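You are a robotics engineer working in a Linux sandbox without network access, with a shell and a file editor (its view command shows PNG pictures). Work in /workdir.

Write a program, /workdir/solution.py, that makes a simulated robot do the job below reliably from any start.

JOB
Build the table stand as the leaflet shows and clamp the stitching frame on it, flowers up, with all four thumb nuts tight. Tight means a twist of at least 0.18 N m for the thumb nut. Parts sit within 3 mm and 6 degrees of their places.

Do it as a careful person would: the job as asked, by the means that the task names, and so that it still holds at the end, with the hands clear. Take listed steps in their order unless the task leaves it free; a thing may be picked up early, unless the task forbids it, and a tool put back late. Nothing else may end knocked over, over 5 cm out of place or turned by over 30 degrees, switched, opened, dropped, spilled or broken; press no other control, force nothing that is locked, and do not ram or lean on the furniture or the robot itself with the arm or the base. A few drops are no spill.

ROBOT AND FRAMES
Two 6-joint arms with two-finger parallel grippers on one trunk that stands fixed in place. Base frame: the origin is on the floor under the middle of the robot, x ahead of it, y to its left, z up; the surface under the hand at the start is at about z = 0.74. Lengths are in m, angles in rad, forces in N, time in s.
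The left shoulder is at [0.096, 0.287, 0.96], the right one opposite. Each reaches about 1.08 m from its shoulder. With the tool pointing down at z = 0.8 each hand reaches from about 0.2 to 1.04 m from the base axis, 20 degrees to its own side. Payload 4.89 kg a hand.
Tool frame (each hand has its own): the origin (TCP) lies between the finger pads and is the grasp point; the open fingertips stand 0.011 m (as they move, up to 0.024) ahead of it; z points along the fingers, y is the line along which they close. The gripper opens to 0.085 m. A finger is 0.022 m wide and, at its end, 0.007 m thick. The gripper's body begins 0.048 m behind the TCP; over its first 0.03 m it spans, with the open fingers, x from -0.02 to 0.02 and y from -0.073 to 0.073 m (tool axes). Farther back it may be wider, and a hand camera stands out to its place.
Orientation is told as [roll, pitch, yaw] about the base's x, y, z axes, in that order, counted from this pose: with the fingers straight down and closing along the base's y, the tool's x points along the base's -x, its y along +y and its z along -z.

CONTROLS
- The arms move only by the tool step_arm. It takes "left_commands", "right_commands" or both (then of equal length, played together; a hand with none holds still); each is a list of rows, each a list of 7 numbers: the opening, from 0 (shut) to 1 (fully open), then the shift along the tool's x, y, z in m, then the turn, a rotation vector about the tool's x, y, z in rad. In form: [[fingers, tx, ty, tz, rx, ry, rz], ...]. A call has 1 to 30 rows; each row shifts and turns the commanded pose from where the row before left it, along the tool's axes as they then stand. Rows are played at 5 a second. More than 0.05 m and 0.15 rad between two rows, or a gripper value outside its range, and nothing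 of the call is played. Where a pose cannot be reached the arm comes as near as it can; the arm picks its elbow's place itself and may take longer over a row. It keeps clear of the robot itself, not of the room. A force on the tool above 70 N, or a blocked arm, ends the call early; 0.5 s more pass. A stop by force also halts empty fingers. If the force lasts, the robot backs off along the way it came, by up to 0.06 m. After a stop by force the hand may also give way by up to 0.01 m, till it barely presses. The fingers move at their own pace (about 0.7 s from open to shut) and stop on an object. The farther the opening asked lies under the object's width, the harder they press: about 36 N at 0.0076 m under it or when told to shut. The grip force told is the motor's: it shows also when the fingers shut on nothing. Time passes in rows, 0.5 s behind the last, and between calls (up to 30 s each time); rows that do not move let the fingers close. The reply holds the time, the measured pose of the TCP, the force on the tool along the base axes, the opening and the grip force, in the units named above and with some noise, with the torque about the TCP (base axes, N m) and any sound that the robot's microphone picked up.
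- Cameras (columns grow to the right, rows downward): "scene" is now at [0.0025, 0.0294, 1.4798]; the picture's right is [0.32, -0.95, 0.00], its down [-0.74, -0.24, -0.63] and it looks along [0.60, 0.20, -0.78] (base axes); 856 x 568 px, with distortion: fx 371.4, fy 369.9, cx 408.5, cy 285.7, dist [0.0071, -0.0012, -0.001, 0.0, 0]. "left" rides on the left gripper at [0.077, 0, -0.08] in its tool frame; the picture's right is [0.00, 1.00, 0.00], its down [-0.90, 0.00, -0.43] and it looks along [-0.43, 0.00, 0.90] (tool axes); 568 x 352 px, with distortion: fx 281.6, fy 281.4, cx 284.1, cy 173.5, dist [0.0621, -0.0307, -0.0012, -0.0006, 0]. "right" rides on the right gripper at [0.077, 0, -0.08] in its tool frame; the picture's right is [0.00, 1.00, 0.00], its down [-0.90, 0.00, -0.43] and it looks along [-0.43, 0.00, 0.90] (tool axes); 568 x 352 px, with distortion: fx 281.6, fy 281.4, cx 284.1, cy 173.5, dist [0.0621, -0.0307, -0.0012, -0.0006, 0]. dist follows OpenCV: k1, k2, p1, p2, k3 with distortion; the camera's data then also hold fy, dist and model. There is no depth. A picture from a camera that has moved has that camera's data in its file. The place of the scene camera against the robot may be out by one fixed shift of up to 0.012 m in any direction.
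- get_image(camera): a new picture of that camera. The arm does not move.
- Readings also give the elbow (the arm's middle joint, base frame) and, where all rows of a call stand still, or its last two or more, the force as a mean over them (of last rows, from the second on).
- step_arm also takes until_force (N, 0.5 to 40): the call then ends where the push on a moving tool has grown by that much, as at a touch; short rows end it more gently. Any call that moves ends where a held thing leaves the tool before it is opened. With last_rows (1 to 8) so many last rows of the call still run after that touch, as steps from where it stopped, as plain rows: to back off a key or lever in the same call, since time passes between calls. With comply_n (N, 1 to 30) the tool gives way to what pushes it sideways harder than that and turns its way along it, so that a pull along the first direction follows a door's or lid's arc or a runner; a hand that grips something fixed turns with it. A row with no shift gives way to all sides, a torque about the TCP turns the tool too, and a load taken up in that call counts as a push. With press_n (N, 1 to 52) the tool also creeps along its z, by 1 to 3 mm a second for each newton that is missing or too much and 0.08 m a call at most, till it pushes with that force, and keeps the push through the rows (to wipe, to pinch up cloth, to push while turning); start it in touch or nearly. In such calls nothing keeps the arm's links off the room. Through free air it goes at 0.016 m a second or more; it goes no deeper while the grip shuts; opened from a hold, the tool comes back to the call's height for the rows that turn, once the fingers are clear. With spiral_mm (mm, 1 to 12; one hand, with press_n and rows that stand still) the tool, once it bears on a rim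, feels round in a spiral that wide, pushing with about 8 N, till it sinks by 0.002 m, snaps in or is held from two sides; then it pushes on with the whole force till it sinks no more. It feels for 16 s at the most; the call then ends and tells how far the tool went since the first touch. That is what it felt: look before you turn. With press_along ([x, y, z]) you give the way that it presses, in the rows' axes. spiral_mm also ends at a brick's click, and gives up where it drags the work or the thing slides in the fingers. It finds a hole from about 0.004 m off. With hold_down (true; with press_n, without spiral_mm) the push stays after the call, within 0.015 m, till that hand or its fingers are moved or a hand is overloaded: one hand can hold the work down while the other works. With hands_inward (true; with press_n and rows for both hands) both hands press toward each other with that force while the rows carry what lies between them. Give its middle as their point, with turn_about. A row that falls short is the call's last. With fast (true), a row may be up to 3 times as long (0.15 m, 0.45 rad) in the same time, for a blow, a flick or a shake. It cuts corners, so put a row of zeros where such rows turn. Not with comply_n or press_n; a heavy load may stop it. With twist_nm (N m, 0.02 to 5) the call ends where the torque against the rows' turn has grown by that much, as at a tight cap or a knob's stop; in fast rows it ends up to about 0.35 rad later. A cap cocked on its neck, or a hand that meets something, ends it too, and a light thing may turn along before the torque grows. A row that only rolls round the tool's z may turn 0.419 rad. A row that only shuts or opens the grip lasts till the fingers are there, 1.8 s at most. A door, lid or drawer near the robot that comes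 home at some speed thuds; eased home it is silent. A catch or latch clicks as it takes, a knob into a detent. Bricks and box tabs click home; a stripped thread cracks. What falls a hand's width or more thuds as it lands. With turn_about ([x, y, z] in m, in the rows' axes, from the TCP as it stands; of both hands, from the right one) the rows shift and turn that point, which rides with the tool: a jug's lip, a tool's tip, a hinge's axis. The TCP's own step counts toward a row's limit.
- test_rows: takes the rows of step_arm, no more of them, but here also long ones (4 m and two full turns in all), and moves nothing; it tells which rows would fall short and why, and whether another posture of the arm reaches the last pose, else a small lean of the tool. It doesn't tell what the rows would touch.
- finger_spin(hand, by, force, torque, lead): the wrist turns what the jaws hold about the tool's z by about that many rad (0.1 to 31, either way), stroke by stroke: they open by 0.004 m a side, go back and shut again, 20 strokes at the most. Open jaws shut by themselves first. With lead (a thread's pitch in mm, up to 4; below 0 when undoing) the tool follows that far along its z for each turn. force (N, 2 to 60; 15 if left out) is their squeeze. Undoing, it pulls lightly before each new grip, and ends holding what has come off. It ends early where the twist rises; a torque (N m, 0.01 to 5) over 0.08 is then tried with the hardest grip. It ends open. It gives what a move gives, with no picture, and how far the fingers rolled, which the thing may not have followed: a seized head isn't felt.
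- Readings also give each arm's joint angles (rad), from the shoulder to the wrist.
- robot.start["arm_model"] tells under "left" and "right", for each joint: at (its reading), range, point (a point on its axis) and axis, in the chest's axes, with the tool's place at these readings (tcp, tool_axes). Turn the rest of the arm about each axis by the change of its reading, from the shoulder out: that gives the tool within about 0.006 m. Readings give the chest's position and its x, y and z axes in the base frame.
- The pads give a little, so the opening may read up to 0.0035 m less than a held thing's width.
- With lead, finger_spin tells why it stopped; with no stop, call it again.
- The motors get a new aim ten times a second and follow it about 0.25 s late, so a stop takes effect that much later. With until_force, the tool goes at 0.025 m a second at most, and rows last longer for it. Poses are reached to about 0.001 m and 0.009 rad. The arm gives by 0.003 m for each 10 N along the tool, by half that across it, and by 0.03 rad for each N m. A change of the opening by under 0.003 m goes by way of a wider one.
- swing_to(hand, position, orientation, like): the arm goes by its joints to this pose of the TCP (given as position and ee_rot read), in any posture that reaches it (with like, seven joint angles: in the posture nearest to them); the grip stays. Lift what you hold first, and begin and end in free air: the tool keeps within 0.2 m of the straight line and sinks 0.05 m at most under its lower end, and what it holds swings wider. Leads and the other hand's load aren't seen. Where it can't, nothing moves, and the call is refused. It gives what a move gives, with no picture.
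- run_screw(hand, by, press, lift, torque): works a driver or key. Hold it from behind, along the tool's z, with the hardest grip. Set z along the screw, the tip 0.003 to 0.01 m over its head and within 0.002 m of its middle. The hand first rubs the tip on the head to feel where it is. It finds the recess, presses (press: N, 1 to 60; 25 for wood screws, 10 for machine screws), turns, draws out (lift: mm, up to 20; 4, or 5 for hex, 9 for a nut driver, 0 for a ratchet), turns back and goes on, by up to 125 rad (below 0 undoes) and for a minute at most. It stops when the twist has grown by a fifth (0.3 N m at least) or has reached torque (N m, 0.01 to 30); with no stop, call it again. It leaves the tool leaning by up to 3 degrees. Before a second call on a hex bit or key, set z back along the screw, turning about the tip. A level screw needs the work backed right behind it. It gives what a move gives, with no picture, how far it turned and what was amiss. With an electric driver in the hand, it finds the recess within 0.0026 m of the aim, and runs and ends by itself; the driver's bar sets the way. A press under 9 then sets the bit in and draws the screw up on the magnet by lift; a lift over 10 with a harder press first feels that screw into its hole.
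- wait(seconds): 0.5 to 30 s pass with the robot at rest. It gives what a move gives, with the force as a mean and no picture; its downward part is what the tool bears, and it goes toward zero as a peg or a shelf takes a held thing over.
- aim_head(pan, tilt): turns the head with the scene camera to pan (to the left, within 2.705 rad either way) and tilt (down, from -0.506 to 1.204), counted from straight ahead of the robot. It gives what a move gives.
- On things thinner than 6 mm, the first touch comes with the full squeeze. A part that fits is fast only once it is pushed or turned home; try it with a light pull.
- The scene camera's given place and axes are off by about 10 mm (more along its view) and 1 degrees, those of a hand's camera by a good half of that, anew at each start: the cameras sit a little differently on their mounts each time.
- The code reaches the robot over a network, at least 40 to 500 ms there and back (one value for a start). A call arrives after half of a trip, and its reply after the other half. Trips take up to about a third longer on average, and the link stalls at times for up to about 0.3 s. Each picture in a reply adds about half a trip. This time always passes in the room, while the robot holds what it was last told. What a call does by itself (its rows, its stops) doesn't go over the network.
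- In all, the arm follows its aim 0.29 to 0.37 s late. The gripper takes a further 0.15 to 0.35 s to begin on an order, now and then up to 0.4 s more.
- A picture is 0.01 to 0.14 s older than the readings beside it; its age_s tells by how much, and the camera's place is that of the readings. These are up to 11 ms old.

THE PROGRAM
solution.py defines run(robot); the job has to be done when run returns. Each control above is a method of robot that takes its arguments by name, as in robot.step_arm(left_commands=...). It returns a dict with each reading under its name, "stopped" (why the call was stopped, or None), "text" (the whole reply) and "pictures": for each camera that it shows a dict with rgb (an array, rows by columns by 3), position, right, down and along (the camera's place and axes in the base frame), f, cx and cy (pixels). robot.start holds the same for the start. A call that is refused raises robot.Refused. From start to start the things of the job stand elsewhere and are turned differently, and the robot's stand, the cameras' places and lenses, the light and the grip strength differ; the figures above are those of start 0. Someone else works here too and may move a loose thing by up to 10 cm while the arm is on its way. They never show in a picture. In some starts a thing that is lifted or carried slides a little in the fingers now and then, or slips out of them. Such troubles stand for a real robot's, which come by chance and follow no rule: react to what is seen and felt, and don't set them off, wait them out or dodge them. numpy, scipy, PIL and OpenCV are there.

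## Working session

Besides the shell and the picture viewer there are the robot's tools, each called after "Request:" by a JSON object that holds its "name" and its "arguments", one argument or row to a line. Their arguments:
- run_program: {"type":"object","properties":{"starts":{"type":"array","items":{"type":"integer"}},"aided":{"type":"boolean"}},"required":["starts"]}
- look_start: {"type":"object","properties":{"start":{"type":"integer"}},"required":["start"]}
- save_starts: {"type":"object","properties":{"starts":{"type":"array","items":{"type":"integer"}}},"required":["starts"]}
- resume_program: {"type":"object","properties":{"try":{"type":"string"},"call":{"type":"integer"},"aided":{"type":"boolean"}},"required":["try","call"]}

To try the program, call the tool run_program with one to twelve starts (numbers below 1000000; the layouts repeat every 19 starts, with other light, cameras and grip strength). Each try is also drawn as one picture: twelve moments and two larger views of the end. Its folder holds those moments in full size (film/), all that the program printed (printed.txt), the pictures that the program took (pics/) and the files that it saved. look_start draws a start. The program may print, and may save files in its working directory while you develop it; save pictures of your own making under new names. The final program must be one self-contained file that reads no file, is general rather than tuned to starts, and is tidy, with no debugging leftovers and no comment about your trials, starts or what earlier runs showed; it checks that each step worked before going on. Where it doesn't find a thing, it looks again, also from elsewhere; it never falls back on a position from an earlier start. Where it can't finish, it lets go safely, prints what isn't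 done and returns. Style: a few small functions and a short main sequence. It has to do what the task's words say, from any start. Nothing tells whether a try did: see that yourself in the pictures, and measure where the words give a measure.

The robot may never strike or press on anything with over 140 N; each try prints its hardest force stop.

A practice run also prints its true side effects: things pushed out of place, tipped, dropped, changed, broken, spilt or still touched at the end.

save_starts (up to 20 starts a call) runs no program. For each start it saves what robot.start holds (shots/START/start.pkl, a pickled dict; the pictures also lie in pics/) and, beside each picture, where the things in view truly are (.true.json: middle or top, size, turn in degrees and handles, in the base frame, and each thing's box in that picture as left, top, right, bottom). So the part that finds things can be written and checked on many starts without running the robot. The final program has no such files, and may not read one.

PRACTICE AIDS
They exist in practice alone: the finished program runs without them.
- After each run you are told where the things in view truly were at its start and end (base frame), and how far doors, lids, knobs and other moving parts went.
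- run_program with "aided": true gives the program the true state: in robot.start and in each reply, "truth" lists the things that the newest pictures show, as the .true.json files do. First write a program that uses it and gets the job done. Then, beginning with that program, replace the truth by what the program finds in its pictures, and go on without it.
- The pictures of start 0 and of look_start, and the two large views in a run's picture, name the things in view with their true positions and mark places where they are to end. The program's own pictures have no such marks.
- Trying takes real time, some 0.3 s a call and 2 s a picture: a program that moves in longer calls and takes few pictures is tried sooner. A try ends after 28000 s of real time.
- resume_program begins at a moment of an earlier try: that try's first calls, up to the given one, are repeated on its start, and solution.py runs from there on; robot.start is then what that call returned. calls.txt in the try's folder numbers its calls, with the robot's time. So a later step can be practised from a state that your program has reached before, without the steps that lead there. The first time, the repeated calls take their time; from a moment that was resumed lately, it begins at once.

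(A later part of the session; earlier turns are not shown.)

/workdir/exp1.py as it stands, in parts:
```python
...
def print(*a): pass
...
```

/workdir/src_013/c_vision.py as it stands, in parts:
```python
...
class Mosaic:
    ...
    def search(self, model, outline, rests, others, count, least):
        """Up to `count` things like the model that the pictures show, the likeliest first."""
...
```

```bash
cd /workdir && cat src/g_job.py
```

```text
# ---------------------------------------------------------------- measuring from close by

def measure(bench, part, view):
    """Correct a lying part's pose; True if it was about right."""
    spin = 0.2 * (part.kind not in ROUND or lean_of(part.T) > 0.2)
    score, T = bench.sight(part, [view], (0.004, 0.004, 0, 0, 0, spin))
    log('  seen', round(score, 2), pp(inv(part.T) @ T))
    dev_fit(part, T, bench.known(part))  # dev
    if score < 0.35:
        raise Setback(f'the {part.kind} is not where it was')
    before = part.T
    part.move_to(T)
    return sits(part, before)


def measure_in_hand(arm, view, trust=1.09):
    """Correct where the held part sits in the fingers; False if it is not seen there. It is taken to have slid,
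    or to have turned as well, only where that fits clearly better."""
    held, roll, fits = arm.carried(view.tool), 0.04 if arm.load.kind == 'frame' else 0.002, []
    for slide, pitch in ((0, 0), (0.003, 0), (0.003, 0.05)):
        changes = itertools.product((0, 1.5 * slide, 3 * slide), (0, -3 * pitch, 3 * pitch))
        starts = [shifted(view.tool, -UP * down) @ pose(turn=(0, turn, 0)) @ arm.load.T for down, turn in set(changes)]
        fits.append(best_fit(held, starts, [view], (0.002, 0.0002, slide, roll, pitch, 0.003), (), view.tool))
    sideways = [norm((T @ inv(arm.load.T) - view.tool)[:2, 3]) for _, T in fits]
    score, T = fits[np.argmax([score / trust ** k / (1 + (sideways[k] / 0.005) ** 4) for k, (score, _) in enumerate(fits)])]
    log('  in hand', round(score, 2), pp(inv(view.tool) @ T @ inv(arm.load.T)), 'of', *[round(s, 2) for s, _ in fits])
    dev_fit(held, T, [])  # dev
    if score > 0.35:
        arm.load.move_to(inv(view.tool) @ T)
        if held.kind in TIPS:
            measure_tip(arm, view)
    return score > 0.35


def measure_tip(arm, view):
    """Correct the held part's swing in the fingers by its lower end alone, if that shows."""
    tip, lever = Thing(arm.load.kind, view.tool @ arm.load.T, TIPS[arm.load.kind]), norm(arm.load.T[:3, 3])
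    starts = [view.tool @ pose(turn=(0, swing / lever, 0)) @ arm.load.T for swing in np.linspace(-0.005, 0.005, 9)]
    score, T = best_fit(tip, starts, [view], (0, 0, 0, 0.0003 / lever, 0.002 / lever, 0), (), view.tool, (2, 2, 2))
    log('  tip', round(score, 2), len(view.shown(tip, ())), (inv(view.tool) @ T - arm.load.T)[:3, 3] * 1000)
    dev_fit(tip, T, [])  # dev
    if score > 0.5:
        arm.load.move_to(inv(view.tool) @ T)


def measure_stand(bench, view, hiding=()):
    """Correct the stand's pose; False if it is not where it was."""
    others = [*bench.known(bench.board), *hiding]
    stand = fit(bench.whole(bench.board), [view], (0.001, 0.001, 0, 0, 0, 0.005), others, (6, 4, 3, 2, 2))
    score = likeness(stand, [view], others)
    log('  stand', round(score, 2), len(view.shown(stand, others)), pp(inv(bench.board.T) @ stand.T, 2))
    if score > 0.33:
        bench.shift(bench.board, stand.T)
    trusted, bench.just_reviewed = bench.just_reviewed and bench.board not in bench.lost, False
    return score > 0.33 or trusted


def measure_seat(bench, view, held, seat):
    """The seat's pose in the room, by the edges of just those parts that take the held one."""
    kind, goal = PARTS[held.kind].base, Thing(held.kind, bench.board.T @ seat)
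    bases = [thing for thing in bench.known() if thing.kind == kind and thing.is_near(goal, 0.005)]
    base = Thing(kind, bench.board.T, joined([(thing.shape, inv(bench.board.T) @ thing.T) for thing in bases], 0.003))
    others = [thing for thing in bench.known() if thing not in bases] + [held]
    fit(base, [view], (0.0003, 0.0003, 0, 0, 0, 0.02 if kind == 'chart post' else 0.001), others, (3, 2, 2))
    log('  seat', round(likeness(base, [view], others), 2), len(view.shown(base, others)), pp(inv(goal.T) @ base.T @ seat, 2))
    return base.T @ seat


def is_seen_sitting(bench, part, views):
    """Whether the pictures show the part at the pose that it is believed to have."""
    spin = 0.1 * (part.kind not in ROUND)
    fits = [bench.sight(part, views, spread) for spread in ((0.002, 0.002, 0, 0, 0, spin), (0.002, 0.002, 0.003, 0.05, 0.05, spin))]
    score, T = fits[int(fits[1][0] > 1.3 * fits[0][0])]
    log('  placed', part.kind, round(score, 2), pp(inv(part.T) @ T), 'of', *[round(s, 2) for s, _ in fits])
    dev_fit(part, T, bench.known(part))  # dev
    return score > 0.4 and sits(Thing(part.kind, T), part.T)


# ---------------------------------------------------------------- feeling a part into its seat

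def peck(arm, T, depth, tries):
    """Dip the load into its opening, where that was seen and round about; gives the tool's end pose once it goes in."""
    across, along = 0.0005 * T[:3, 1], (0.0005 + 0.005 * norm(arm.load.T[:3, 3])) * np.cross(T[:3, 1], UP)
    for k in range(tries):
        here = shifted(T, np.sqrt(k) * (along * np.cos(2.4 * k) + across * np.sin(2.4 * k)))
        arm.move(shifted(here, UP * (depth + 0.003)), step=0.02)
        here = shifted(here, (here - arm.tool)[:3, :3] @ arm.load.T[:3, 3] * (1, 1, 0))
        dip, torque = [shifted(here, UP * (depth - z / 1000)) for z in (-1, 1, 3.3, 5.5, 5.5)], arm.torque
        arm.play(dip, until_force=25)
        sunk, cocked = T[2, 3] + depth - arm.tool[2, 3], is_wide(arm.load) and norm(arm.torque - torque) > 0.13
        log('    peck', k, pp(pose(-T[:3, 3]) @ arm.tool @ inv(T) @ pose(T[:3, 3]), 2), 'F', arm.force, 'M', arm.torque - torque, arm.time)
        if sunk > 0.0033 and not cocked:
            return here
        T = shifted(T, UP * max(0, -sunk - 0.001))
    arm.play([shifted(arm.aim, UP * (arm.tool - arm.aim)[2, 3])])


def is_wide(part):
    return part.kind in ('side bar', 'frame')


def spiral(arm, T, depth):
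    """Feel round on the rim for the opening; gives the tool's end pose if the load sinks in."""
    arm.move(shifted(T, UP * (max(depth, arm.tool[2, 3] - T[2, 3]) + 0.0015)), step=0.01)
    arm.play([arm.aim] * 2, press_n=9, spiral_mm=4, press_along=(-arm.aim[2, :3]).tolist())
    arm.take_up()
    log('    spiral', pp(pose(-T[:3, 3]) @ arm.tool @ inv(T) @ pose(T[:3, 3]), 2), arm.force, arm.time, tail(arm.reply))
    if arm.tool[2, 3] < T[2, 3] + depth - 0.003:
        return shifted(arm.aim, UP * (T - arm.aim)[2, 3])


def lower(arm, T, depth):
    """Lower the load till it sits with the tool at T; False if it sticks much higher up."""
    end = shifted(T, -0.002 * UP)
    for force in (8, 18):
        arm.play(arm.between(arm.aim, end, 0.003) + [end] * 2, until_force=force)
        log('    lower', pp(pose(-T[:3, 3]) @ arm.tool @ inv(T) @ pose(T[:3, 3]), 2), arm.force, arm.torque, arm.time)
        if arm.tool[2, 3] < T[2, 3] + 0.002:
            break
    return arm.tool[2, 3] < T[2, 3] + 0.4 * depth


def insert(arm, T, depth):
    """Bring the load into a seat of this depth, with the tool to end at about T; False if it does not go in."""
    end = peck(arm, T, depth, 9 if is_wide(arm.load) else DEV.get('pecks', 6))
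    if end is None and not is_wide(arm.load):
        end = spiral(arm, T, depth)
    return end is not None and lower(arm, end, depth)


def spin(arm):
    """Turn a nut down by some strokes; True once it is tight."""
    arm.call('finger_spin', hand=arm.side, by=31, force=15, torque=TWIST, lead=1)
    arm.take_up()
    log('    spin', pp(arm.tool), arm.force, arm.width, arm.time, tail(arm.reply))
    if arm.stopped and 'torque asked for' not in arm.stopped:
        raise Setback(f'the nut does not turn: {arm.stopped}')
    return bool(arm.stopped)


def start_thread(arm, T, depth):
    """Set the nut on the stud and give it its first turns."""
    arm.move(shifted(T, UP * (depth + 0.003)), step=0.01)
    arm.play([shifted(T, UP * (depth - z)) for z in (0, 0.002, 0.002, 0.002)])
    log('    on stud', (arm.tool - T)[:3, 3] * 1000, arm.force)
    spin(arm)
    return True


# ---------------------------------------------------------------- picking and putting

TWIST = 0.26


def reach_for(bench, part, move):
    """Look at the part from close by and bring the open fingers round it; gives the tool's pose there."""
    arm = bench.use(move.arm)
    arm.opening = move.opening
    bench.go(backed(part.T @ move.hold, 0.075))
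    if part.on is bench.board:
        if not measure_stand(bench, arm.look()):
            raise Setback('the stand is not where it was')
    elif not measure(bench, part, arm.look()):
        arm.move(backed(part.T @ move.hold, 0.075))
        measure(bench, part, arm.look())
    T = part.T @ move.hold
    arm.move(backed(T, 0.05), T, until_force=8)
    return T


def grip(part, move):
    move.arm.grip(0)
    log('  gripped', round(float(move.arm.width) * 1000, 1), 'of', move.width * 1000, move.arm.force, move.arm.time)
    if not max(move.width - 0.004, 0.0007) < move.arm.width < move.width + 0.003:
        raise Setback(f'the {part.kind} is not in the grip')


def pick(bench, part, move):
    """Grip the part and lift it off."""
    arm, T = move.arm, reach_for(bench, part, move)
    miss = pose((inv(T) @ arm.tool)[:3, 3] * (1, 0, 1), turn_of(inv(T) @ arm.tool) * (0, 1, 0))
    grip(part, move)
    bench.held, part.on = part, None
    arm.load, arm.gripped = Thing(part.kind, inv(move.hold @ miss)), float(arm.width)
    arm.move(shifted(arm.aim, UP * 0.03), step=0.011)


def draw_back(arm, opening):
    arm.grip(opening)
    arm.move(backed(arm.aim, 0.025), backed(arm.aim, 0.085), step=0.03)


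def let_go(bench, T, on=None):
    """Leave the held part at this pose and draw back."""
    arm, part = bench.arm, bench.held
    part.move_to(T)
    arm.load, bench.held, part.on = None, None, on
    draw_back(arm, max(arm.gripped + 0.008, float(arm.width)))


def put(bench, seat):
    """Fit the held part into its seat on the stand, and see that it sits there."""
    arm, part = bench.arm, bench.held
    depth, feel = PARTS[part.kind].depth / 1000, start_thread if part.kind == 'thumb nut' else insert
    part.seats, trust = {**part.seats, bench.board: seat}, 1.09
    for _ in range(4):
        bench.go(shifted(bench.board.T @ seat @ inv(arm.load.T), UP * (depth + 0.06)))
        view = arm.look()
        if not measure_in_hand(arm, view, trust):
            raise Setback(f'the {part.kind} is not seen in the hand')
        held = arm.carried(view.tool)
        if not measure_stand(bench, view, [held]):
            bench.look_again('board')
        elif feel(arm, dev_offset(measure_seat(bench, view, held, seat)) @ inv(arm.load.T), depth):
            break
        else:
            trust = 1.02
    else:
        raise Setback(f'the {part.kind} does not go in')
    let_go(bench, shifted(bench.board.T @ seat, UP * 0.003 * (part.kind == 'thumb nut')), bench.board)
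    if not is_seen_sitting(bench, part, [arm.look()]):
        bench.lose(part)
        raise Setback(f'the {part.kind} does not sit in its place')


def set_down(bench, goal):
    """Put the held part on the table, or back into its rack."""
    arm = bench.arm
    bench.go(shifted(goal @ inv(arm.load.T), UP * 0.03))
    measure_in_hand(arm, arm.look())
    insert(arm, goal @ inv(arm.load.T), 0.012)
    let_go(bench, goal)


def recover(bench, kind):
    """After a setback: free the hand, look at the place again, and put back what is still held."""
    arm = bench.arm
    arm.settle()
    if arm.load and 0.6 * arm.gripped < arm.width < arm.gripped + 0.004:
        arm.move(shifted(arm.aim, UP * 0.045), step=0.01)
    else:
        if bench.held:
            bench.lose(bench.held)
        arm.load = bench.held = None
        draw_back(arm, min(max(arm.opening, float(arm.width) + 0.008), 0.085))
    bench.look_again(kind)
    if bench.held:
        set_down(bench, bench.held.T)


# ---------------------------------------------------------------- the job

def choose(bench, kind, place):
    """The part of this kind that is easiest to move, its move, and whether that ends at the place or on the table.
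    One that lies in the way at the place comes first."""
    goals = alike(kind, bench.board.T @ place)
    parts = [thing for thing in bench.known() if thing.kind == kind and thing.on is not bench.board]
    parts = [part for part in parts if part.is_near(Thing(kind, goals[0]), 0.02)] or parts
    planners = {part: Planner(bench.arms, bench.known(part)) for part in parts}
    moves = [(-move.cost, part, move) for part in parts if (move := planners[part].move(kind, part.T, goals))]
    if moves:
        return *best(moves)[1:], True
    for part in parts:
        if move := planners[part].relay(part, goals, bench.spots, bench.board.T[2, 3]):
            return part, move, False
    raise Setback(f'no {kind} can be taken')


def mount(bench, kind, place):
    """Take a part of this kind to this place of the stand, by way of the table if it needs another grip."""
    for _ in range(4):
        if part := bench.mounted(kind, place):
            return part
        part, move, direct = choose(bench, kind, place)
        seat = inv(bench.board.T) @ move.goal
        log(kind, pp(place, 0), direct, round(move.cost, 2), move.arm.side, pp(part.T), pp(inv(move.hold)), round(move.opening, 3), '' if direct else pp(move.goal))
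        pick(bench, part, move)
        dev_drop(bench)  # dev
        if direct:
            put(bench, seat)
        else:
            set_down(bench, move.goal)
    raise Setback(f'no grip takes the {kind} to its place')


def visit(bench, part):
    """Bring the open fingers round a part that is on the stand; gives the move and the tool's pose."""
    move = Planner(bench.arms, bench.known(part)).move(part.kind, part.T, part.T[None])
    if not move:
        raise Setback(f'the {part.kind} on the stand cannot be reached')
    log('visit', part.kind, round(move.cost, 2), move.arm.side)
    return move, reach_for(bench, part, move)


def square_up(bench, clamp):
    """Straighten a loose clamp on its stud by gripping it once."""
    move, _ = visit(bench, clamp)
    grip(clamp, move)
    draw_back(move.arm, move.width + 0.008)


def tighten(bench, nut, place):
    """Turn a nut that is on its stud down till it is tight."""
    nut.move_to(bench.board.T @ place @ mm(z=1.5))
    move, T = visit(bench, nut)
    bench.lose(nut)
    for _ in range(5):
        if spin(move.arm):
            bench.found(nut, bench.board.T @ place)
            nut.on = bench.board
            return draw_back(move.arm, float(move.arm.width))
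        move.arm.opening = float(move.arm.width)
        move.arm.move(T)
    raise Setback('the nut does not get tight')


def fasten(bench, kind, place):
    """Put a nut on this stud, over a straight clamp, and make it tight."""
    if not bench.mounted(kind, place):
        under = (bench.board.T @ place)[:3, 3]
        square_up(bench, min((t for t in bench.known() if t.kind == 'toe clamp'), key=lambda t: norm(t.middle - under)))
    tighten(bench, mount(bench, kind, place), place)


def build(bench, left):
    """Work through the steps, and strike each off once it is done."""
    if not dev_restore(bench):  # dev
        bench.get_to_know()
    for kind, places in STEPS:
        step = fasten if kind == 'thumb nut' else mount
        for place in sorted(places, key=lambda T: -norm((bench.board.T @ T)[:3, 3] - bench.arms[0].foot)):
            if RESUME and bench.mounted(kind, place): left.remove(kind); continue  # dev
            dev_save(bench, kind)  # dev
            if kind == STOP_AT: raise Setback('stop')  # dev
            keep_trying(lambda: step(bench, kind, place), lambda: recover(bench, kind), 6)
            left.remove(kind)
    dev_save(bench, kind)  # dev
    dev_end(bench)  # dev


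def inspect(bench):
    """The parts that pictures from all sides do not show in their places."""
    views = bench.circle(bench.arms[0], bench.board.middle + 0.07 * UP)
    bench.shift(bench.board, bench.sight(bench.board, views)[1])
    parts = [(part, bench.shows(part, views)) for part in bench.known() if part.on is bench.board]
    return [part.kind for part, near in parts if near and not is_seen_sitting(bench, part, near)]


def withdraw(bench):
    """Put back what is held, and take both hands clear."""
    with contextlib.suppress(Setback):
        bench.arm.settle()
        if bench.held:
            bench.arm.move(shifted(bench.arm.aim, UP * 0.045), step=0.01)
            set_down(bench, bench.held.T)
        draw_back(bench.arm, min(float(bench.arm.width) + 0.008, 0.085))
    with contextlib.suppress(Setback):
        bench.use(None)


def run(robot):
    robot = dev_start(robot)  # dev
    bench = Bench(robot)
    left = [kind for kind, places in STEPS for _ in places]
    try:
        build(bench, left)
        left = inspect(bench)
    except Setback as setback:
        print('stopped:', setback)
    withdraw(bench)
    print('not done: ' + ', '.join(left) if left else 'the stand is built and the frame is clamped')
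```

View /workdir/start0/pics/000_scene.png

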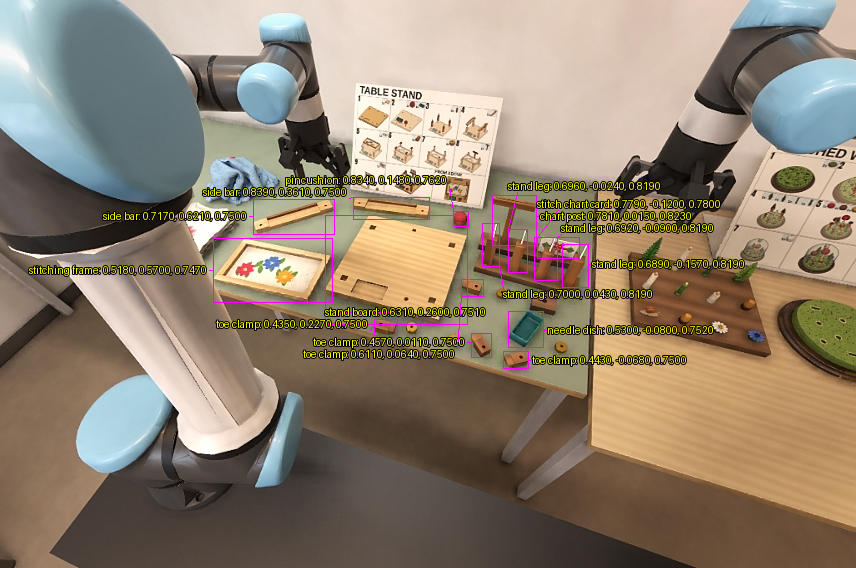

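```bash
cd /workdir && cat tab.py l2.sh sh.py ov.py rd.py t20.py t5.py t18.py; ls runs | tail -30; df -h . | tail -1
```

```text
import re,sys,glob
pat=sys.argv[1] if 'start' in sys.argv[1] else sys.argv[1]+'_start*'
for d in sorted(glob.glob('runs/'+pat)):
    print('==',d[5:]); out=[]
    for l in open(d+'/log.txt'):
        l=l.replace('np.float64','')
        m=re.match(r'(dish|pincushion|leg|side bar|frame|toe clamp|thumb nut|chart post|card) \[.*?\] (True|False) (\S+) (\w)',l)
        if m: out.append(' | %s%s%s'%(m[1].split()[-1][:4],m[4].upper(),'' if m[2]=='True' else '*')); continue
        m=re.match(r'  (seen|in hand|placed [a-z ]+?) ([\d.]+) (\[.*?\])',l)
        if m:
            a=eval(m[3]); big=max(map(abs,a[:3]))>1.5 or max(map(abs,a[3:]))>2.5
            if big or float(m[2])<.6: out.append(' %s%.0f'%(m[1][0].upper(),100*float(m[2]))+(str([round(x) for x in a]).replace(' ','') if big else ''))
        elif l.startswith('    peck'): out.append('.')
        elif l.startswith('    spiral'): out.append('@')
        elif l.startswith('    spin'): out.append('o')
        elif l.startswith('  stand'):
            m=re.match(r'\s+stand (\S+) (\d+) (\[.*\])',l); a=eval(m[3])
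            if max(map(abs,a[:2]))>.9 or float(m[1])<.5: out.append(' st%.0f'%(100*float(m[1]))+'(%.1f)'%max(map(abs,a[:2])))
        elif l.startswith('SETBACK'): out.append(' !<%s>'%l[8:48].strip())
    print(''.join(out)[:int(sys.argv[2]) if len(sys.argv)>2 else 9999])
#!/bin/bash
# l2.sh run pattern nth lines [width]: log from the nth line matching the pattern
grep -v "   mount \|   miss \|   travel \|joints allow\|^  review" runs/$1/log.txt | awk -v p="$2" -v n=$3 '$0~p{c++} c>=n{print}' | sed 's/np.float64//g; s/stopped in row/row/; s/the force on the tool changed by as much as was asked; the commanded/UF/; s/\.0,/,/g; s/\.0\]/]/g' | awk '/^      pic/{printf "<p%s c%s>",$2,$4; next}{print}' | cut -c1-${5:-200} | head -$4
# sh.py out cols run:n[:cx,cy,r] ... raw crops
import sys,pickle,cv2,numpy as np
from u import mont
ims=[]
for a in sys.argv[3:]:
    f=a.split(':'); p,w=pickle.load(open('runs/%s/st/p%03d.pkl'%(f[0],int(f[1])),'rb')); im=p['rgb']
    if len(f)>2:
        cx,cy,r=map(int,f[2].split(',')); k=200/r
        im=cv2.warpAffine(im,np.array([[k,0,200-cx*k],[0,k,200-cy*k]]),(400,400),flags=cv2.INTER_CUBIC)
    im=np.ascontiguousarray(im); cv2.putText(im,f[0][4:]+':'+f[1],(3,14),0,.5,(255,255,0),1); ims.append(im)
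mont(ims,int(sys.argv[2]),'v/%s.png'%sys.argv[1],1)
# overlays from fits.pkl
from t8 import *
def fits(run): return pickle.load(open('runs/%s/st/fits.pkl'%run,'rb'))
_b={}
def bench(run):
    if run not in _b: _b[run]=bench_at('runs/'+run)
    return _b[run]
def V(run,n): return view_of(bench(run),'runs/'+run,n)
if __name__=='__main__':
    ims=[]
    for a in sys.argv[2:]:
        run,n,*w=a.split(':'); v=V(run,int(n)); f=[f for f in fits(run) if f[0]==int(n)][0]
        t=Thing(f[1],f[2+int(w[0] if w else 1)]); im=zoom(v,t,400,int(w[1]) if len(w)>1 else 10); cv2.putText(im,a[4:],(3,14),0,.5,(255,255,0),1); ims.append(im)
    mont(ims,int(sys.argv[1]),'v/s.png',1)
from dev import *
import dev
class R: pass
def bench_at(run,call=None):
    r=R(); r.start=pickle.load(open(run+'/st/start.pkl','rb')); b=Bench(r)
    fs=sorted(glob.glob(run+'/st/[0-9]*.pkl')); f=[f for f in fs if call is None or int(f[-8:-4])<=call][-1]; dev_restore(b,f); return b
def view_of(b,run,n):
    p,w=pickle.load(open(run+'/st/p%03d.pkl'%n,'rb'))
    side=min(b.arms,key=lambda a:abs(a.camera.K[0,0]-p['f'])+abs(a.camera.K[0,2]-p['cx'])+(0 if p.get('name',a.side)==a.side else 9)) if 'side' not in p else b.arms[p['side']!='left']
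    return View(p,side.camera,w)
# drop planning test: t20.py seed kind layouts...
from t5 import *
rng=np.random.default_rng(int(sys.argv[1])); kinds=sys.argv[2].split(',')
show=lambda m,p:'%s%.1f/%d,%d'%(m.arm.side[0].upper(),m.cost,np.degrees(lean_of(p.T@m.hold)),np.degrees(lean_of(m.goal@m.hold)))
for i in map(int,sys.argv[3:]):
  for kind in kinds:
    kind=next(k for k in PARTS if kind in k); b=fresh(i); out=[]
    for k,gs in STEPS:
        for g in gs[:len(gs)-(k==kind)]:
            p=next((t for t in b.known() if t.kind==k and t.on is not b.board),None)
            if p: p.move_to(b.board.T@g); p.on=b.board
        if k==kind: break
    p=next((t for t in b.known() if t.kind==kind and t.on is not b.board),None)
    if p is None: continue
    T0=p.T; g=gs[-1]; p.on=None
    for n in range(4):
        for _ in range(500):
            xy=T0[:2,3]+((b.board.T@g)[:2,3]-T0[:2,3])*rng.uniform(0,1)**2+rng.normal(0,.05,2); rest=PARTS[kind].rests[rng.integers(kind=='leg',len(PARTS[kind].rests))]
            onb=b.board.gap_from(np.array([[*xy,.75]]),.01)<0
            p.move_to(pose((*xy,0),UP*rng.uniform(0,7))@resting(kind,rest,b.board.T[2,3]+.022*onb))
            if xy[0]>.34 and all(p.gap_to(t)>(.003 if t is not b.board or not onb else -.001) for t in b.known(p)): break
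        t0=time.time(); line=[]; at=pp(p.T,0)
        for _ in range(4):
            try: p,m,direct=choose(b,kind,g)
            except Setback: line.append('NONE%s gap%d'%([int(x) for x in pp(p.T,0)],1000*min(p.gap_to(t) for t in b.known(p) if not(onb and t is b.board)))); break
            line.append(show(m,p)); p.move_to(m.goal)
            if direct: break
        out.append('r%d%s:'%(max(rest,key=abs),'b'*int(onb))+'>'.join(line)+('(%ds)'%(time.time()-t0) if time.time()-t0>15 else ''))
    print(i,kind[-5:],*out,flush=True)
from dev import *
class R: pass
def sim(b,only=None):
    line=[]
    show=lambda m,p:'%s%.1f%s'%(m.arm.side[0].upper(),m.cost,'' if max(lean_of(p.T@m.hold),lean_of(m.goal@m.hold))<.1 else '/%d,%d'%(np.degrees(lean_of(p.T@m.hold)),np.degrees(lean_of(m.goal@m.hold))))
    for kind,gs in STEPS:
        line.append(kind.split()[-1][:4])
        for g in sorted(gs,key=lambda T:-norm((b.board.T@T)[:3,3]-b.arms[0].foot)):
            if b.mounted(kind,g): continue
            for _ in range(3):
                try: p,m,direct=choose(b,kind,g)
                except Setback: line.append('NONE'); break
                if m.cost>.7 or not direct or _: line.append(show(m,p) if direct else 'via(%s %d)'%(show(m,p),np.degrees(np.arccos(np.clip(m.goal[2,2],-1,1)))))
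                p.move_to(m.goal); p.on=b.board if direct else None
                if direct: break
    return line
def fresh(i):
    o,s=load(i); r=R(); r.start=s; b=Bench(r); dev_restore(b,'v/bench%d.pkl'%i)
    b.spots+=[t.middle[:2] for t in b.known() if t.kind in PARTS and not t.on]; return b
if __name__=='__main__':
  for i in map(int,sys.argv[1:]):
    t0=time.time(); print(i,' '.join(sim(fresh(i))),'t',round(time.time()-t0),flush=True)
# smoke test: kinematic mock robot, pictures replayed at random (scores forced)
from t5 import *
import dev
dev.LOG.append(open('v/mock.txt','w')); dev.dev_save=lambda *a:0; dev.dev_fit=lambda *a:0; dev.dev_view=lambda *a:0; dev.dev_restore=lambda b:True
i=int(sys.argv[1]); b=fresh(i); o,s=load(i); rng=np.random.default_rng(0)
class Mock:
    Refused=KeyError; n=0
    def __init__(m): m.T={a.side:a.tool.copy() for a in b.arms}; m.w={'left':.085,'right':.085}
    def rep(m,stopped=None):
        r={'stopped':stopped,'time_s':0,'text':''}
        for a in b.arms:
            T=m.T[a.side]; r.update({a.side+'_position':T[:3,3]+a.bias,a.side+'_ee_rot':Rotation.from_matrix((T@inv(DOWN))[:3,:3]).as_euler('xyz'),a.side+'_force':[0,0,0.],a.side+'_ft_torque':[0,0,0.],a.side+'_gripper_width':m.w[a.side]})
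        return r
    def step_arm(m,**k):
        side='left' if 'left_commands' in k else 'right'
        for r in k[side+'_commands']:
            assert norm(r[1:4])<.05 and norm(r[4:])<.15 and 0<=r[0]<=1,r
            m.T[side]=m.T[side]@pose(r[1:4],r[4:]); m.w[side]=max(r[0]*.085,0 if r[0] else G[0])
        return m.rep()
    def wait(m,**k): return m.rep()
    def finger_spin(m,hand,**k): m.n+=1; m.w[hand]=.038; return m.rep('torque asked for' if m.n%3==0 else None)
    def get_image(m,camera):
        p=dict(next(p for t,side,p,_ in o if side==camera)); C=m.T[camera]@MOUNT
        p.update(position=C[:3,3],right=C[:3,0],down=C[:3,1],along=C[:3,2]); return {'pictures':{camera:p}}
m=Mock(); G=[0]
for a in b.arms: a.robot=m
g0=dev.grip
def g(part,move): G[0]=move.width; g0(part,move)
dev.grip=g
l0=dev.likeness; dev.likeness=lambda *a:(l0(*a),.1 if rng.random()<float(sys.argv[2]) else .8)[1]
f0=dev.fit
def f(t,*a,**k): T=t.T; f0(t,*a,**k); t.move_to(T); return t
dev.fit=f
dev.DEV['retorque']=1
left=[kind for kind,places in STEPS for _ in places]; t0=time.time()
try: build(b,left); left=inspect(b)
except Setback as e: print('stop',e)
withdraw(b); print(left,time.time()-t0)
009_start18
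010_start0
010_start13
010_start8
011_start0
011_start13
011_start5
011_start8
012_start0
012_start13
012_start3
012_start5
012_start7
012_start8
013_start1
013_start11
013_start13
013_start14
013_start16
013_start18
013_start19
013_start2
013_start23
013_start25
013_start26
013_start28
014_start0
015_start0
016_start0
017_start0
/dev/vda        252G  4.3G   77G   6% /
```

```bash
cd /workdir && cat runs/013_start*/log.txt runs/012_start*/log.txt | grep "^    spin" | sed 's/.*\[.stopped/stopped/; s/.*\] [0-9.]* [0-9.]* \[/[/' | sed 's/[0-9]\+\.[0-9]\+/N/g' | sort | uniq -c | sort -rn | cut -c1-420 | head -20; echo; cat runs/01[0-7]_start*/log.txt | grep "^   stopped" | cut -c1-110 | sed 's/[0-9]\+\.\?[0-9]*/N/g' | sort | uniq -c | sort -rn | head -20; echo; cat runs/01[0-7]_start*/log.txt | grep "TEXT" | sed 's/[0-9]\+\.\?[0-9]*/N/g' | cut -c1-220 | sort | uniq -c | sort -rn | head -20
```

```text
     28 ['fingers rolled: N', 'strokes: 7']
     20 ['fingers rolled: N', 'strokes: 6']
     11 ['fingers rolled: N', 'strokes: 3', 'stopped: the twist at the wrist rose to the torque asked for']
     10 ['fingers rolled: N', 'strokes: 8', 'stopped: the twist at the wrist rose to the torque asked for']
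      5 ['fingers rolled: N', 'strokes: 2', 'stopped: the twist at the wrist rose to the torque asked for']
      4 ['hardest press of base, trunk or arm so far: 81 N', 'stops so far: 2', 'fingers rolled: N', 'strokes: 7']
      4 ['hardest press of base, trunk or arm so far: 81 N', 'stops so far: 2', 'fingers rolled: N', 'strokes: 6']
      4 ['hardest press of base, trunk or arm so far: 81 N', 'stops so far: 2', 'fingers rolled: N', 'strokes: 3', 'stopped: the twist at the wrist rose to the torque asked for']
      4 ['fingers rolled: N', 'strokes: 4', 'stopped: it turns too hard, or the strokes slip, at about N N m']
      3 ['fingers rolled: N', 'strokes: 4', 'stopped: the twist at the wrist rose to the torque asked for']
      2 ['fingers rolled: N', 'strokes: 6', 'stopped: it turns too hard, or the strokes slip, at about N N m']
      1 ['fingers rolled: N', 'strokes: 9']
      1 ['fingers rolled: N', 'strokes: 9', 'stopped: the twist at the wrist rose to the torque asked for']
      1 ['fingers rolled: N', 'strokes: 8']
      1 ['fingers rolled: N', 'strokes: 5', 'stopped: the twist at the wrist rose to the torque asked for']
      1     spin [N N N] [-N -N -N] [ N -N  N] N N None ['fingers rolled: N', 'strokes: 6']
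      1     spin [N N N] [-N  N -N] [ N  0.   -N] N N the twist at the wrist rose to the torque asked for ['fingers rolled: N', 'strokes: 4', 'stopped: the twist at the wrist rose to the torque asked for']
      1     spin [N N N] [ N  N -N] [ N -N  N] N N None ['fingers rolled: N', 'strokes: 7']
      1     spin [N N N ] [-N  N -N] [-N  N  N] N N the twist at the wrist rose to the torque asked for ['fingers rolled: N', 'strokes: 3', 'stopped: the twist at the wrist rose to the torque asked for']
      1     spin [N N N ] [-N  N  N] [0. 0. 0.] N N None ['fingers rolled: N', 'strokes: 6']

     46    stopped stopped in row N (left hand): the force on the tool changed by as much as was asked; the commanded 
     33    stopped stopped in row N (right hand): the force on the tool changed by as much as was asked; the commanded
      5    stopped stopped in row N (left hand): the force on the tool changed by as much as was asked; the commanded
      5    stopped stopped in row N (left hand): it sank and bears again, or is held from two sides; the commanded pos
      2    stopped stopped in row N (left hand): the held thing left the tool; the commanded pose is now the measured 
      2    stopped stopped in row N (left hand): the arm was blocked (forearm on something outside); the commanded pos
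      1    stopped stopped in row N (right hand): the held thing left the tool; the commanded pose is now the measured
      1    stopped stopped in row N (right hand): it sank and bears again, or is held from two sides; the commanded po

   2474    TEXT step_arm ["left joints allow a turn about the tool's z of: [N, -N]"]
    485    TEXT step_arm ["right joints allow a turn about the tool's z of: [N, -N]"]
    208    TEXT step_arm ["left joints allow a turn about the tool's z of: [N, -N]", 'hardest press of base, trunk or arm so far: N N', 'stops so far: N']
     32    TEXT step_arm ["right joints allow a turn about the tool's z of: [N, -N]", 'hardest press of base, trunk or arm so far: N N', 'stops so far: N']
     13    TEXT step_arm ["left joints allow a turn about the tool's z of: [N, -N]", 'the left forearm leant on something, up to N N', 'hardest press of base, trunk or arm so far: N N', 'stops so far: N']
     12    TEXT finger_spin ['hardest press of base, trunk or arm so far: N N', 'stops so far: N']
      4    TEXT step_arm ["left joints allow a turn about the tool's z of: [N, N]"]
      4    TEXT step_arm ["left joints allow a turn about the tool's z of: [N, -N]", 'the left tool went since the first touch: [N, -N, -N]']
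      4    TEXT step_arm ["left joints allow a turn about the tool's z of: [N, -N]", 'the left tool went since the first touch: [-N, -N, -N]']
      3    TEXT step_arm ["left joints allow a turn about the tool's z of: [N, -N]", 'the left tool went since the first touch: [N, N, N]']
      2    TEXT step_arm ["left joints allow a turn about the tool's z of: [N, -N]", 'the left tool went since the first touch: [-N, N, -N]']
      1    TEXT wait ['hardest press of base, trunk or arm so far: N N', 'stops so far: N']
      1    TEXT step_arm ["right joints allow a turn about the tool's z of: [N, -N]", 'the right tool went since the first touch: [N, N, -N]']
      1    TEXT step_arm ["left joints allow a turn about the tool's z of: [N, -N]", 'the left tool went since the first touch: [N, N, -N]']
      1    TEXT step_arm ["left joints allow a turn about the tool's z of: [N, -N]", 'the left tool went since the first touch: [N, -N, N]']
      1    TEXT step_arm ["left joints allow a turn about the tool's z of: [N, -N]", 'the left tool went since the first touch: [-N, N, N]']
      1    TEXT step_arm ["left joints allow a turn about the tool's z of: [N, -N]", 'the left forearm leant on something, up to N N', 'hardest press of base, trunk or arm so far: N N']
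      1    TEXT step_arm ["left joints allow a turn about the tool's z of: [N, -N]", 'heard: thud']
```

```bash
cd /workdir && python tab.py 013 900; grep "^    spin" runs/013_start2/log.txt | cut -c1-400 | head -12;  grep "^    spin" runs/013_start19/log.txt | cut -c1-400 | head -7
```

```text
== 013_start1
 | dishR. | pincL* S49[2,-2,0,0,0,0] I58[2,0,1,0,-8,0]......@ | pincR st74(1.0). | legR. | legL. | legL. | legL. | barL. | barL st80(0.9).. | framL. | clamL. | clamL.... | clamL. | clamL I73[-2,0,0,0,0,0]. | nutLooo | nutL I77[-2,0,0,0,0,0]o st70(1.1)oo | nutL S45ooo | nutLooo | postL. | cardR S70[0,-4,0,0,0,0] I72[-2,0,5,0,0,0].
== 013_start11
 | dishL. | pincR. | legL. | legL I67[0,0,5,0,0,0]. | legL I67[0,0,16,0,0,0]. | legL. | barL. | barL. | framL I59.................. | clamL. | clamL. P59 | clamL st68(1.1). P57 | clamL. P57 | nutLoo | nutLoo | nutLoo | nutRoo | postL. | cardL I78[-2,0,10,0,0,0]. P85[-1,1,0,0,0,-6] P79[4,0,6,0,-8,0] P56 P50 P38
== 013_start13
 | dishL. | pincR. | legL. | legL... | legR. | legL. | barL. | barL. | framL. | clamL. | clamL.. | clamL. | clamL*. | clamL. | nutL S71[2,0,0,0,0,0]ooo | nutLooo | nutLooo | nutL !<the left arm was stopped: stopped in row> | nutL !<the left arm was stopped: stopped in row> | nutL !<the left arm was stopped: stopped in row> | nutL !<the left arm was stopped: stopped in row> | nutL !<the left arm was stopped: stopped in row> | nutL !<the left arm was stopped: stopped in row>
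== 013_start14
 | dishL. | pincR. | legL. | legL... | legL. | legL. | barL. | barL st76(0.9). | framL... | clamL.... | clamL. P59 | clamL. | clamL. P41[0,2,0,0,0,4] | nutLooo | nutLooo | nutLo P59oo | nutLooo | postL... | cardL S70[-2,-2,0,0,0,0] I77[-2,0,10,0,0,0].oooo P78[4,0,7,0,-8,0] P35 P70[0,2,0,0,0,0]
== 013_start16
 | dishL. | pincL.. | legL I56. | legL. | legL......@ I69[0,0,13,0,0,0]. | legR I58. | barL !<the side bar slipped out> | barL. | barL. | framL I56. | clamL. P56 | clamL I72[-2,0,2,0,3,0]... P49 | clamL. P59 | clamR I84[1,0,3,0,-4,0]. P58 | nutLoo | nutLoo | nutL S48oo | nutLoo | postR. | cardR S76[2,-2,0,0,0,0]......@ P75[0,-1,0,0,0,4] P85[0,0,0,0,0,-4] P62[2,0,0,0,0,0] P51 P58 P45[-1,0,0,0,0,-3] P41
== 013_start18
 | dishL. | pincL I68[-2,0,2,0,0,0].... | legL.. | legL. | legL.. | legR st76(1.6). | barL. | barL. | framL. | clamL. P52 | clamL. P56 | clamL. | clamL.. P59 | nutLooo | nutLooo | nutLooo | nutLo P57oo | postL.. | cardR st69(1.0). P59 P56 P58
== 013_start19
 | dishL.@ | pincL.@ | legL.@ | legL.@ | legL.@ | legL.@ | barL. | barL.. | framL..... | clamL st73(1.1).@ P59[1,3,0,0,0,1] !<the toe clamp does not sit in its place> | clamL.@. P58[-1,2,0,0,0,0] | clamL.@ | clamL !<the toe clamp is not in the grip> | clamL.@.@. P57 | nutLooo | nutLooo | nutLooo | nutLooo | postL. | cardL S72[0,-2,0,0,0,0]. P68[0,3,0,0,0,0] P84[-1,1,0,0,0,4]
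== 013_start2
 | dishL I57. | pincL. | legL S67[0,-1,0,0,0,4]. | legL S70[1,-1,0,0,0,4]. | legL. | legL. | barL !<the side bar slipped out> | barL. | barL. | framL. | clamL. P51 | clamL. | clamL. P54 | clamL. P57 | nutLooo !<the nut does not turn: it turns too hard>ooooo !<the nut does not turn: it turns too hard>oo !<the nut does not turn: it turns too hard>o !<the nut does not turn: it turns too hard>o !<the nut does not turn: it turns too hard>o !<the nut does not turn: it turns too hard>
== 013_start23
 | dishL I59. | pincL. | legL !<dev drop> | legL S63[0,0,0,0,0,-4] I59. | legL S70[0,0,0,0,0,3]. | legR st76(0.9). !<no leg can be taken> !<no leg can be taken> !<no leg can be taken> !<no leg can be taken> !<no leg can be taken> !<no leg can be taken>
== 013_start25
 | dishL !<dev drop> | dishL I59. | pincR st67(1.0). | legL S79[0,0,0,0,0,3] I75[0,0,25,0,0,0]. !<the leg slipped out> | legL S76[-1,-1,0,0,0,4] I52 st30(2.4)......@ st17(0.7) I72[-1,0,0,0,6,0]......@ I73[-1,0,-1,0,9,0] st73(5.5)......@ !<the leg does not go in> I46......@ | legL S27[-9,-3,0,0,0,26] !<the leg is not where it was> | legL. | legR S65[1,0,0,0,0,-3] st73(1.1). !<no leg can be taken> !<no leg can be taken> !<no leg can be taken> !<no leg can be taken> !<no leg can be taken> !<no leg can be taken>
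== 013_start26
 | dishL.. | pincR st84(1.1).... | legL st93(1.4). | legL. | legL.. | legL. | barL... | barL... | framL..... | clamL. | clamL !<the toe clamp is not in the grip> | clamL. P59 | clamL.... | clamL. | nutLoo | nutLooo | nutLoo | nutLoo | postL. | cardL. P54 P88[0,0,0,0,0,-3] P58[-1,0,0,0,0,-4] P59
== 013_start28
 | dishL. | pincL !<dev drop> | pincR* S76[2,0,0,0,-6,-6] I66[2,0,-3,0,0,0]. | pincL S2 !<the pincushion is not where it was> !<no pincushion can be taken> !<no pincushion can be taken> !<no pincushion can be taken> !<no pincushion can be taken>
    spin [679.9, 153.6, 919.6, -179.7, -0.3, 16.6] [ 0.3 -0.1 -0.6] 0.0387 657.7 ['fingers rolled: 18.326', 'strokes: 7']
    spin [680.0, 153.5, 916.0, -179.6, 0.7, 16.7] [-0.3 -1.6  0.8] 0.0387 731.6 ['fingers rolled: 15.708', 'strokes: 6']
    spin [679.6, 154.0, 917.6, -179.8, 0.0, 17.1] [-0.5 -0.1  0. ] 0.0393 774.2 ['fingers rolled: 5.585', 'strokes: 4', 'stopped: it turns too hard, or the strokes slip, at about 0.20 N m']
    spin [680.4, 154.4, 917.0, -179.8, 0.6, 17.9] [0.7 0.  0. ] 0.0386 884.7 ['fingers rolled: 15.708', 'strokes: 6']
    spin [679.6, 152.3, 916.5, -179.6, 0.4, 17.9] [ 0.5 -0.6  0.2] 0.0386 955.8 ['fingers rolled: 15.708', 'strokes: 6']
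    spin [680.0, 154.0, 915.8, -179.9, 0.8, 87.1] [0.1 0.7 0.4] 0.0393 1037.7 ['fingers rolled: 11.327', 'strokes: 8']
    spin [679.7, 154.3, 916.9, 179.9, 0.2, 16.6] [-0.6  0.1  0.1] 0.0391 1110.1 ['fingers rolled: 15.708', 'strokes: 6']
    spin [679.4, 154.4, 916.8, 179.7, 0.2, 141.7] [ 0.2 -0.3  1.3] 0.0392 1175.3 ['fingers rolled: 10.071', 'strokes: 6', 'stopped: it turns too hard, or the strokes slip, at about 0.23 N m']
    spin [679.9, 154.0, 917.4, -179.8, 0.5, 17.8] [-0.7 -0.2 -0.1] 0.0387 1285.7 ['fingers rolled: 15.708', 'strokes: 6']
    spin [679.6, 154.6, 916.4, 180.0, 0.2, 113.0] [ 0.  -0.1 -0.4] 0.0387 1354.0 ['fingers rolled: 10.175', 'strokes: 6', 'stopped: it turns too hard, or the strokes slip, at about 0.24 N m']
    spin [679.5, 154.5, 918.0, 179.8, 0.4, 113.6] [-0.5  0.  -0.1] 0.0388 1433.3 ['fingers rolled: 3.892', 'strokes: 4', 'stopped: it turns too hard, or the strokes slip, at about 0.23 N m']
    spin [680.0, 154.6, 917.5, -179.9, -0.1, 112.8] [ 0.7 -0.1 -0.4] 0.039 1512.9 ['fingers rolled: 3.892', 'strokes: 4', 'stopped: it turns too hard, or the strokes slip, at about 0.25 N m']
    spin [727.0, 146.9, 919.5, -179.9, 0.2, 15.5] [ 0.3 -0.4 -0.6] 0.0388 908.0 ['fingers rolled: 18.326', 'strokes: 7']
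    spin [726.8, 145.3, 916.7, -179.9, 0.9, 14.8] [ 0.7 -0.5 -0.9] 0.0384 983.6 ['fingers rolled: 15.708', 'strokes: 6']
    spin [727.4, 145.0, 917.5, 180.0, -0.3, 71.7] [-0.1  0.1 -0.3] 0.0384 1012.4 ['fingers rolled: 2.409', 'strokes: 3', 'stopped: the twist at the wrist rose to the torque asked for']
    spin [726.8, 374.4, 921.1, -179.8, 0.5, 35.4] [-0.5 -0.5 -0.1] 0.0387 1122.7 ['fingers rolled: 18.5', 'strokes: 7']
    spin [725.6, 374.6, 914.4, 179.3, -0.5, 40.2] [-0.7 -0.5  0. ] 0.0388 1197.9 ['fingers rolled: 15.533', 'strokes: 6']
    spin [727.0, 374.4, 917.6, -179.8, 0.1, 176.8] [-0.3 -0.1  0.5] 0.0388 1237.3 ['fingers rolled: 4.433', 'strokes: 4', 'stopped: the twist at the wrist rose to the torque asked for']
    spin [533.3, 145.1, 922.0, 180.0, 0.1, 15.2] [ 0.   0.1 -0.4] 0.0388 1354.5 ['fingers rolled: 18.326', 'strokes: 7']
```

```bash
cd /workdir && grep -rhn "fingers rolled" runs/006*/printed.txt | head -3 | cut -c1-600; grep -n "keys\|dict_keys" runs/00[1-6]*/printed.txt | head -3 | cut -c1-600; python - <<'E'
import re,glob
for d in sorted(glob.glob('runs/01[23]_start*')):
    out=[];cur=[]
    for l in open(d+'/log.txt'):
        if l.startswith('    spin'):
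            m=re.search(r"rolled: ([\d.]+)', 'strokes: (\d+)",l); cur.append(float(m[1]))
            if 'stopped' in l: out.append('+'.join('%.1f'%c for c in cur)+'=%.1f'%sum(cur)); cur=[]
    if out: print(d[5:],*out[:5])
E
cat runs/017_start0/printed.txt | cut -c1-200 | head -40; cat solution.py | tail -40
```

```text
runs/002_start0/printed.txt:25:dict_keys(['stopped', 'text', 'taken', 'truth', 'pictures'])
012_start0 18.3+15.7+2.3=36.3 18.5+15.7+1.9=36.1 18.3+15.7+1.9=35.9 18.5+15.7+1.9=36.1
012_start3 18.5+15.7+1.9=36.1 18.3+15.7+1.9=35.9 18.5+15.7+1.9=36.1 18.3+15.7+1.9=35.9
012_start5 18.3+15.7+4.6=38.6 5.8=5.8 18.3+15.7+15.7+15.7+15.7+18.5+15.7+1.9=117.2
012_start7 18.3+15.7+2.4=36.4 18.3+10.7=29.1 18.3+15.7+15.7+15.7+15.7+18.5+15.7+2.0=117.4
012_start8 18.2+15.7+2.3=36.1 18.3+15.7+4.5=38.5 18.3+15.7+1.9=35.9 18.5+15.7+1.9=36.1
013_start1 18.5+15.5+2.3=36.3 18.3+15.5+2.3=36.1 18.3+15.7+2.4=36.4 18.3+15.5+2.3=36.2
013_start11 18.3+17.9=36.2 18.3+17.5=35.9 18.5+17.4=35.9 18.2+18.0=36.1
013_start13 18.3+15.7+2.5=36.5 18.3+15.7+2.4=36.4 18.3+15.5+2.4=36.3
013_start14 18.3+15.7+2.3=36.3 18.5+15.5+2.1=36.2 18.3+15.4+1.9=35.6 18.3+15.5+2.1=36.0 0.0=0.0
013_start16 18.3+17.9=36.3 18.3+17.6=35.9 18.3+17.7=36.0 18.5+17.6=36.1
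013_start18 18.5+15.5+2.2=36.2 18.3+15.5+2.2=36.1 18.3+15.7+2.4=36.4 18.3+15.5+2.3=36.2
013_start19 18.3+15.7+2.4=36.4 18.5+15.5+4.4=38.5 18.3+15.5+3.7=37.5 18.5+15.5+2.3=36.3
013_start2 18.3+15.7+5.6=39.6 15.7+15.7+11.3+15.7+10.1=68.5 15.7+10.2=25.9 3.9=3.9 3.9=3.9
013_start26 18.3+18.0=36.3 18.3+18.6+0.3=37.2 18.5+17.5=36.0 18.3+18.1=36.4
-90 [(57, None), (56, None)]
-45 [(81, None), (71, None), (62, None), (56, None), (50, None)]
0 [(82, None), (70, None), (61, None), (56, None), (49, None), (41, None), (34, 57)]
45 [(80, None), (70, None), (61, None), (51, None)]
70 [(111, None), (101, None), (92, None), (82, None), (72, None), (61, None)]
90 [(122, None), (110, None), (102, None), (90, None), (81, None), (70, None), (60, 77), (46, 78), (30, 81)]
import glob
for f in sorted(glob.glob('/workdir/src/[a-d]_*.py')): exec(compile(open(f).read(),f,'exec'))
def run(robot):
    arm=Arm(robot,'left'); arm.opening=0.02
    for yaw,offs in ((-90,(56,54)),(-45,(80,70,62,56,50)),(0,(80,70,62,56,50,42,34)),(45,(80,70,60,50)),(70,(110,100,90,80,70,60)),(90,(120,110,100,90,80,70,60,45,30))):
      out=[]
      for off in offs:
        T=pose((.783,.066+off/1000,.90))@mm(yaw=yaw)@DOWN
        arm.move(shifted(T,(0,0,.06)),T); f0,m0=arm.force,arm.torque
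        E=shifted(T,(0,0,-.11))
        arm.play(arm.between(arm.aim,E,.006),until_force=3)
        st=bool(arm.stopped); arm.call('wait',seconds=.5)
        out.append((round(1000*float(arm.tool[1,3])-66),round(902-1000*arm.tool[2,3]) if st else None))
        arm.move(T)
      arm.move(shifted(T,(0,0,.06)))
      print(yaw,out)
```

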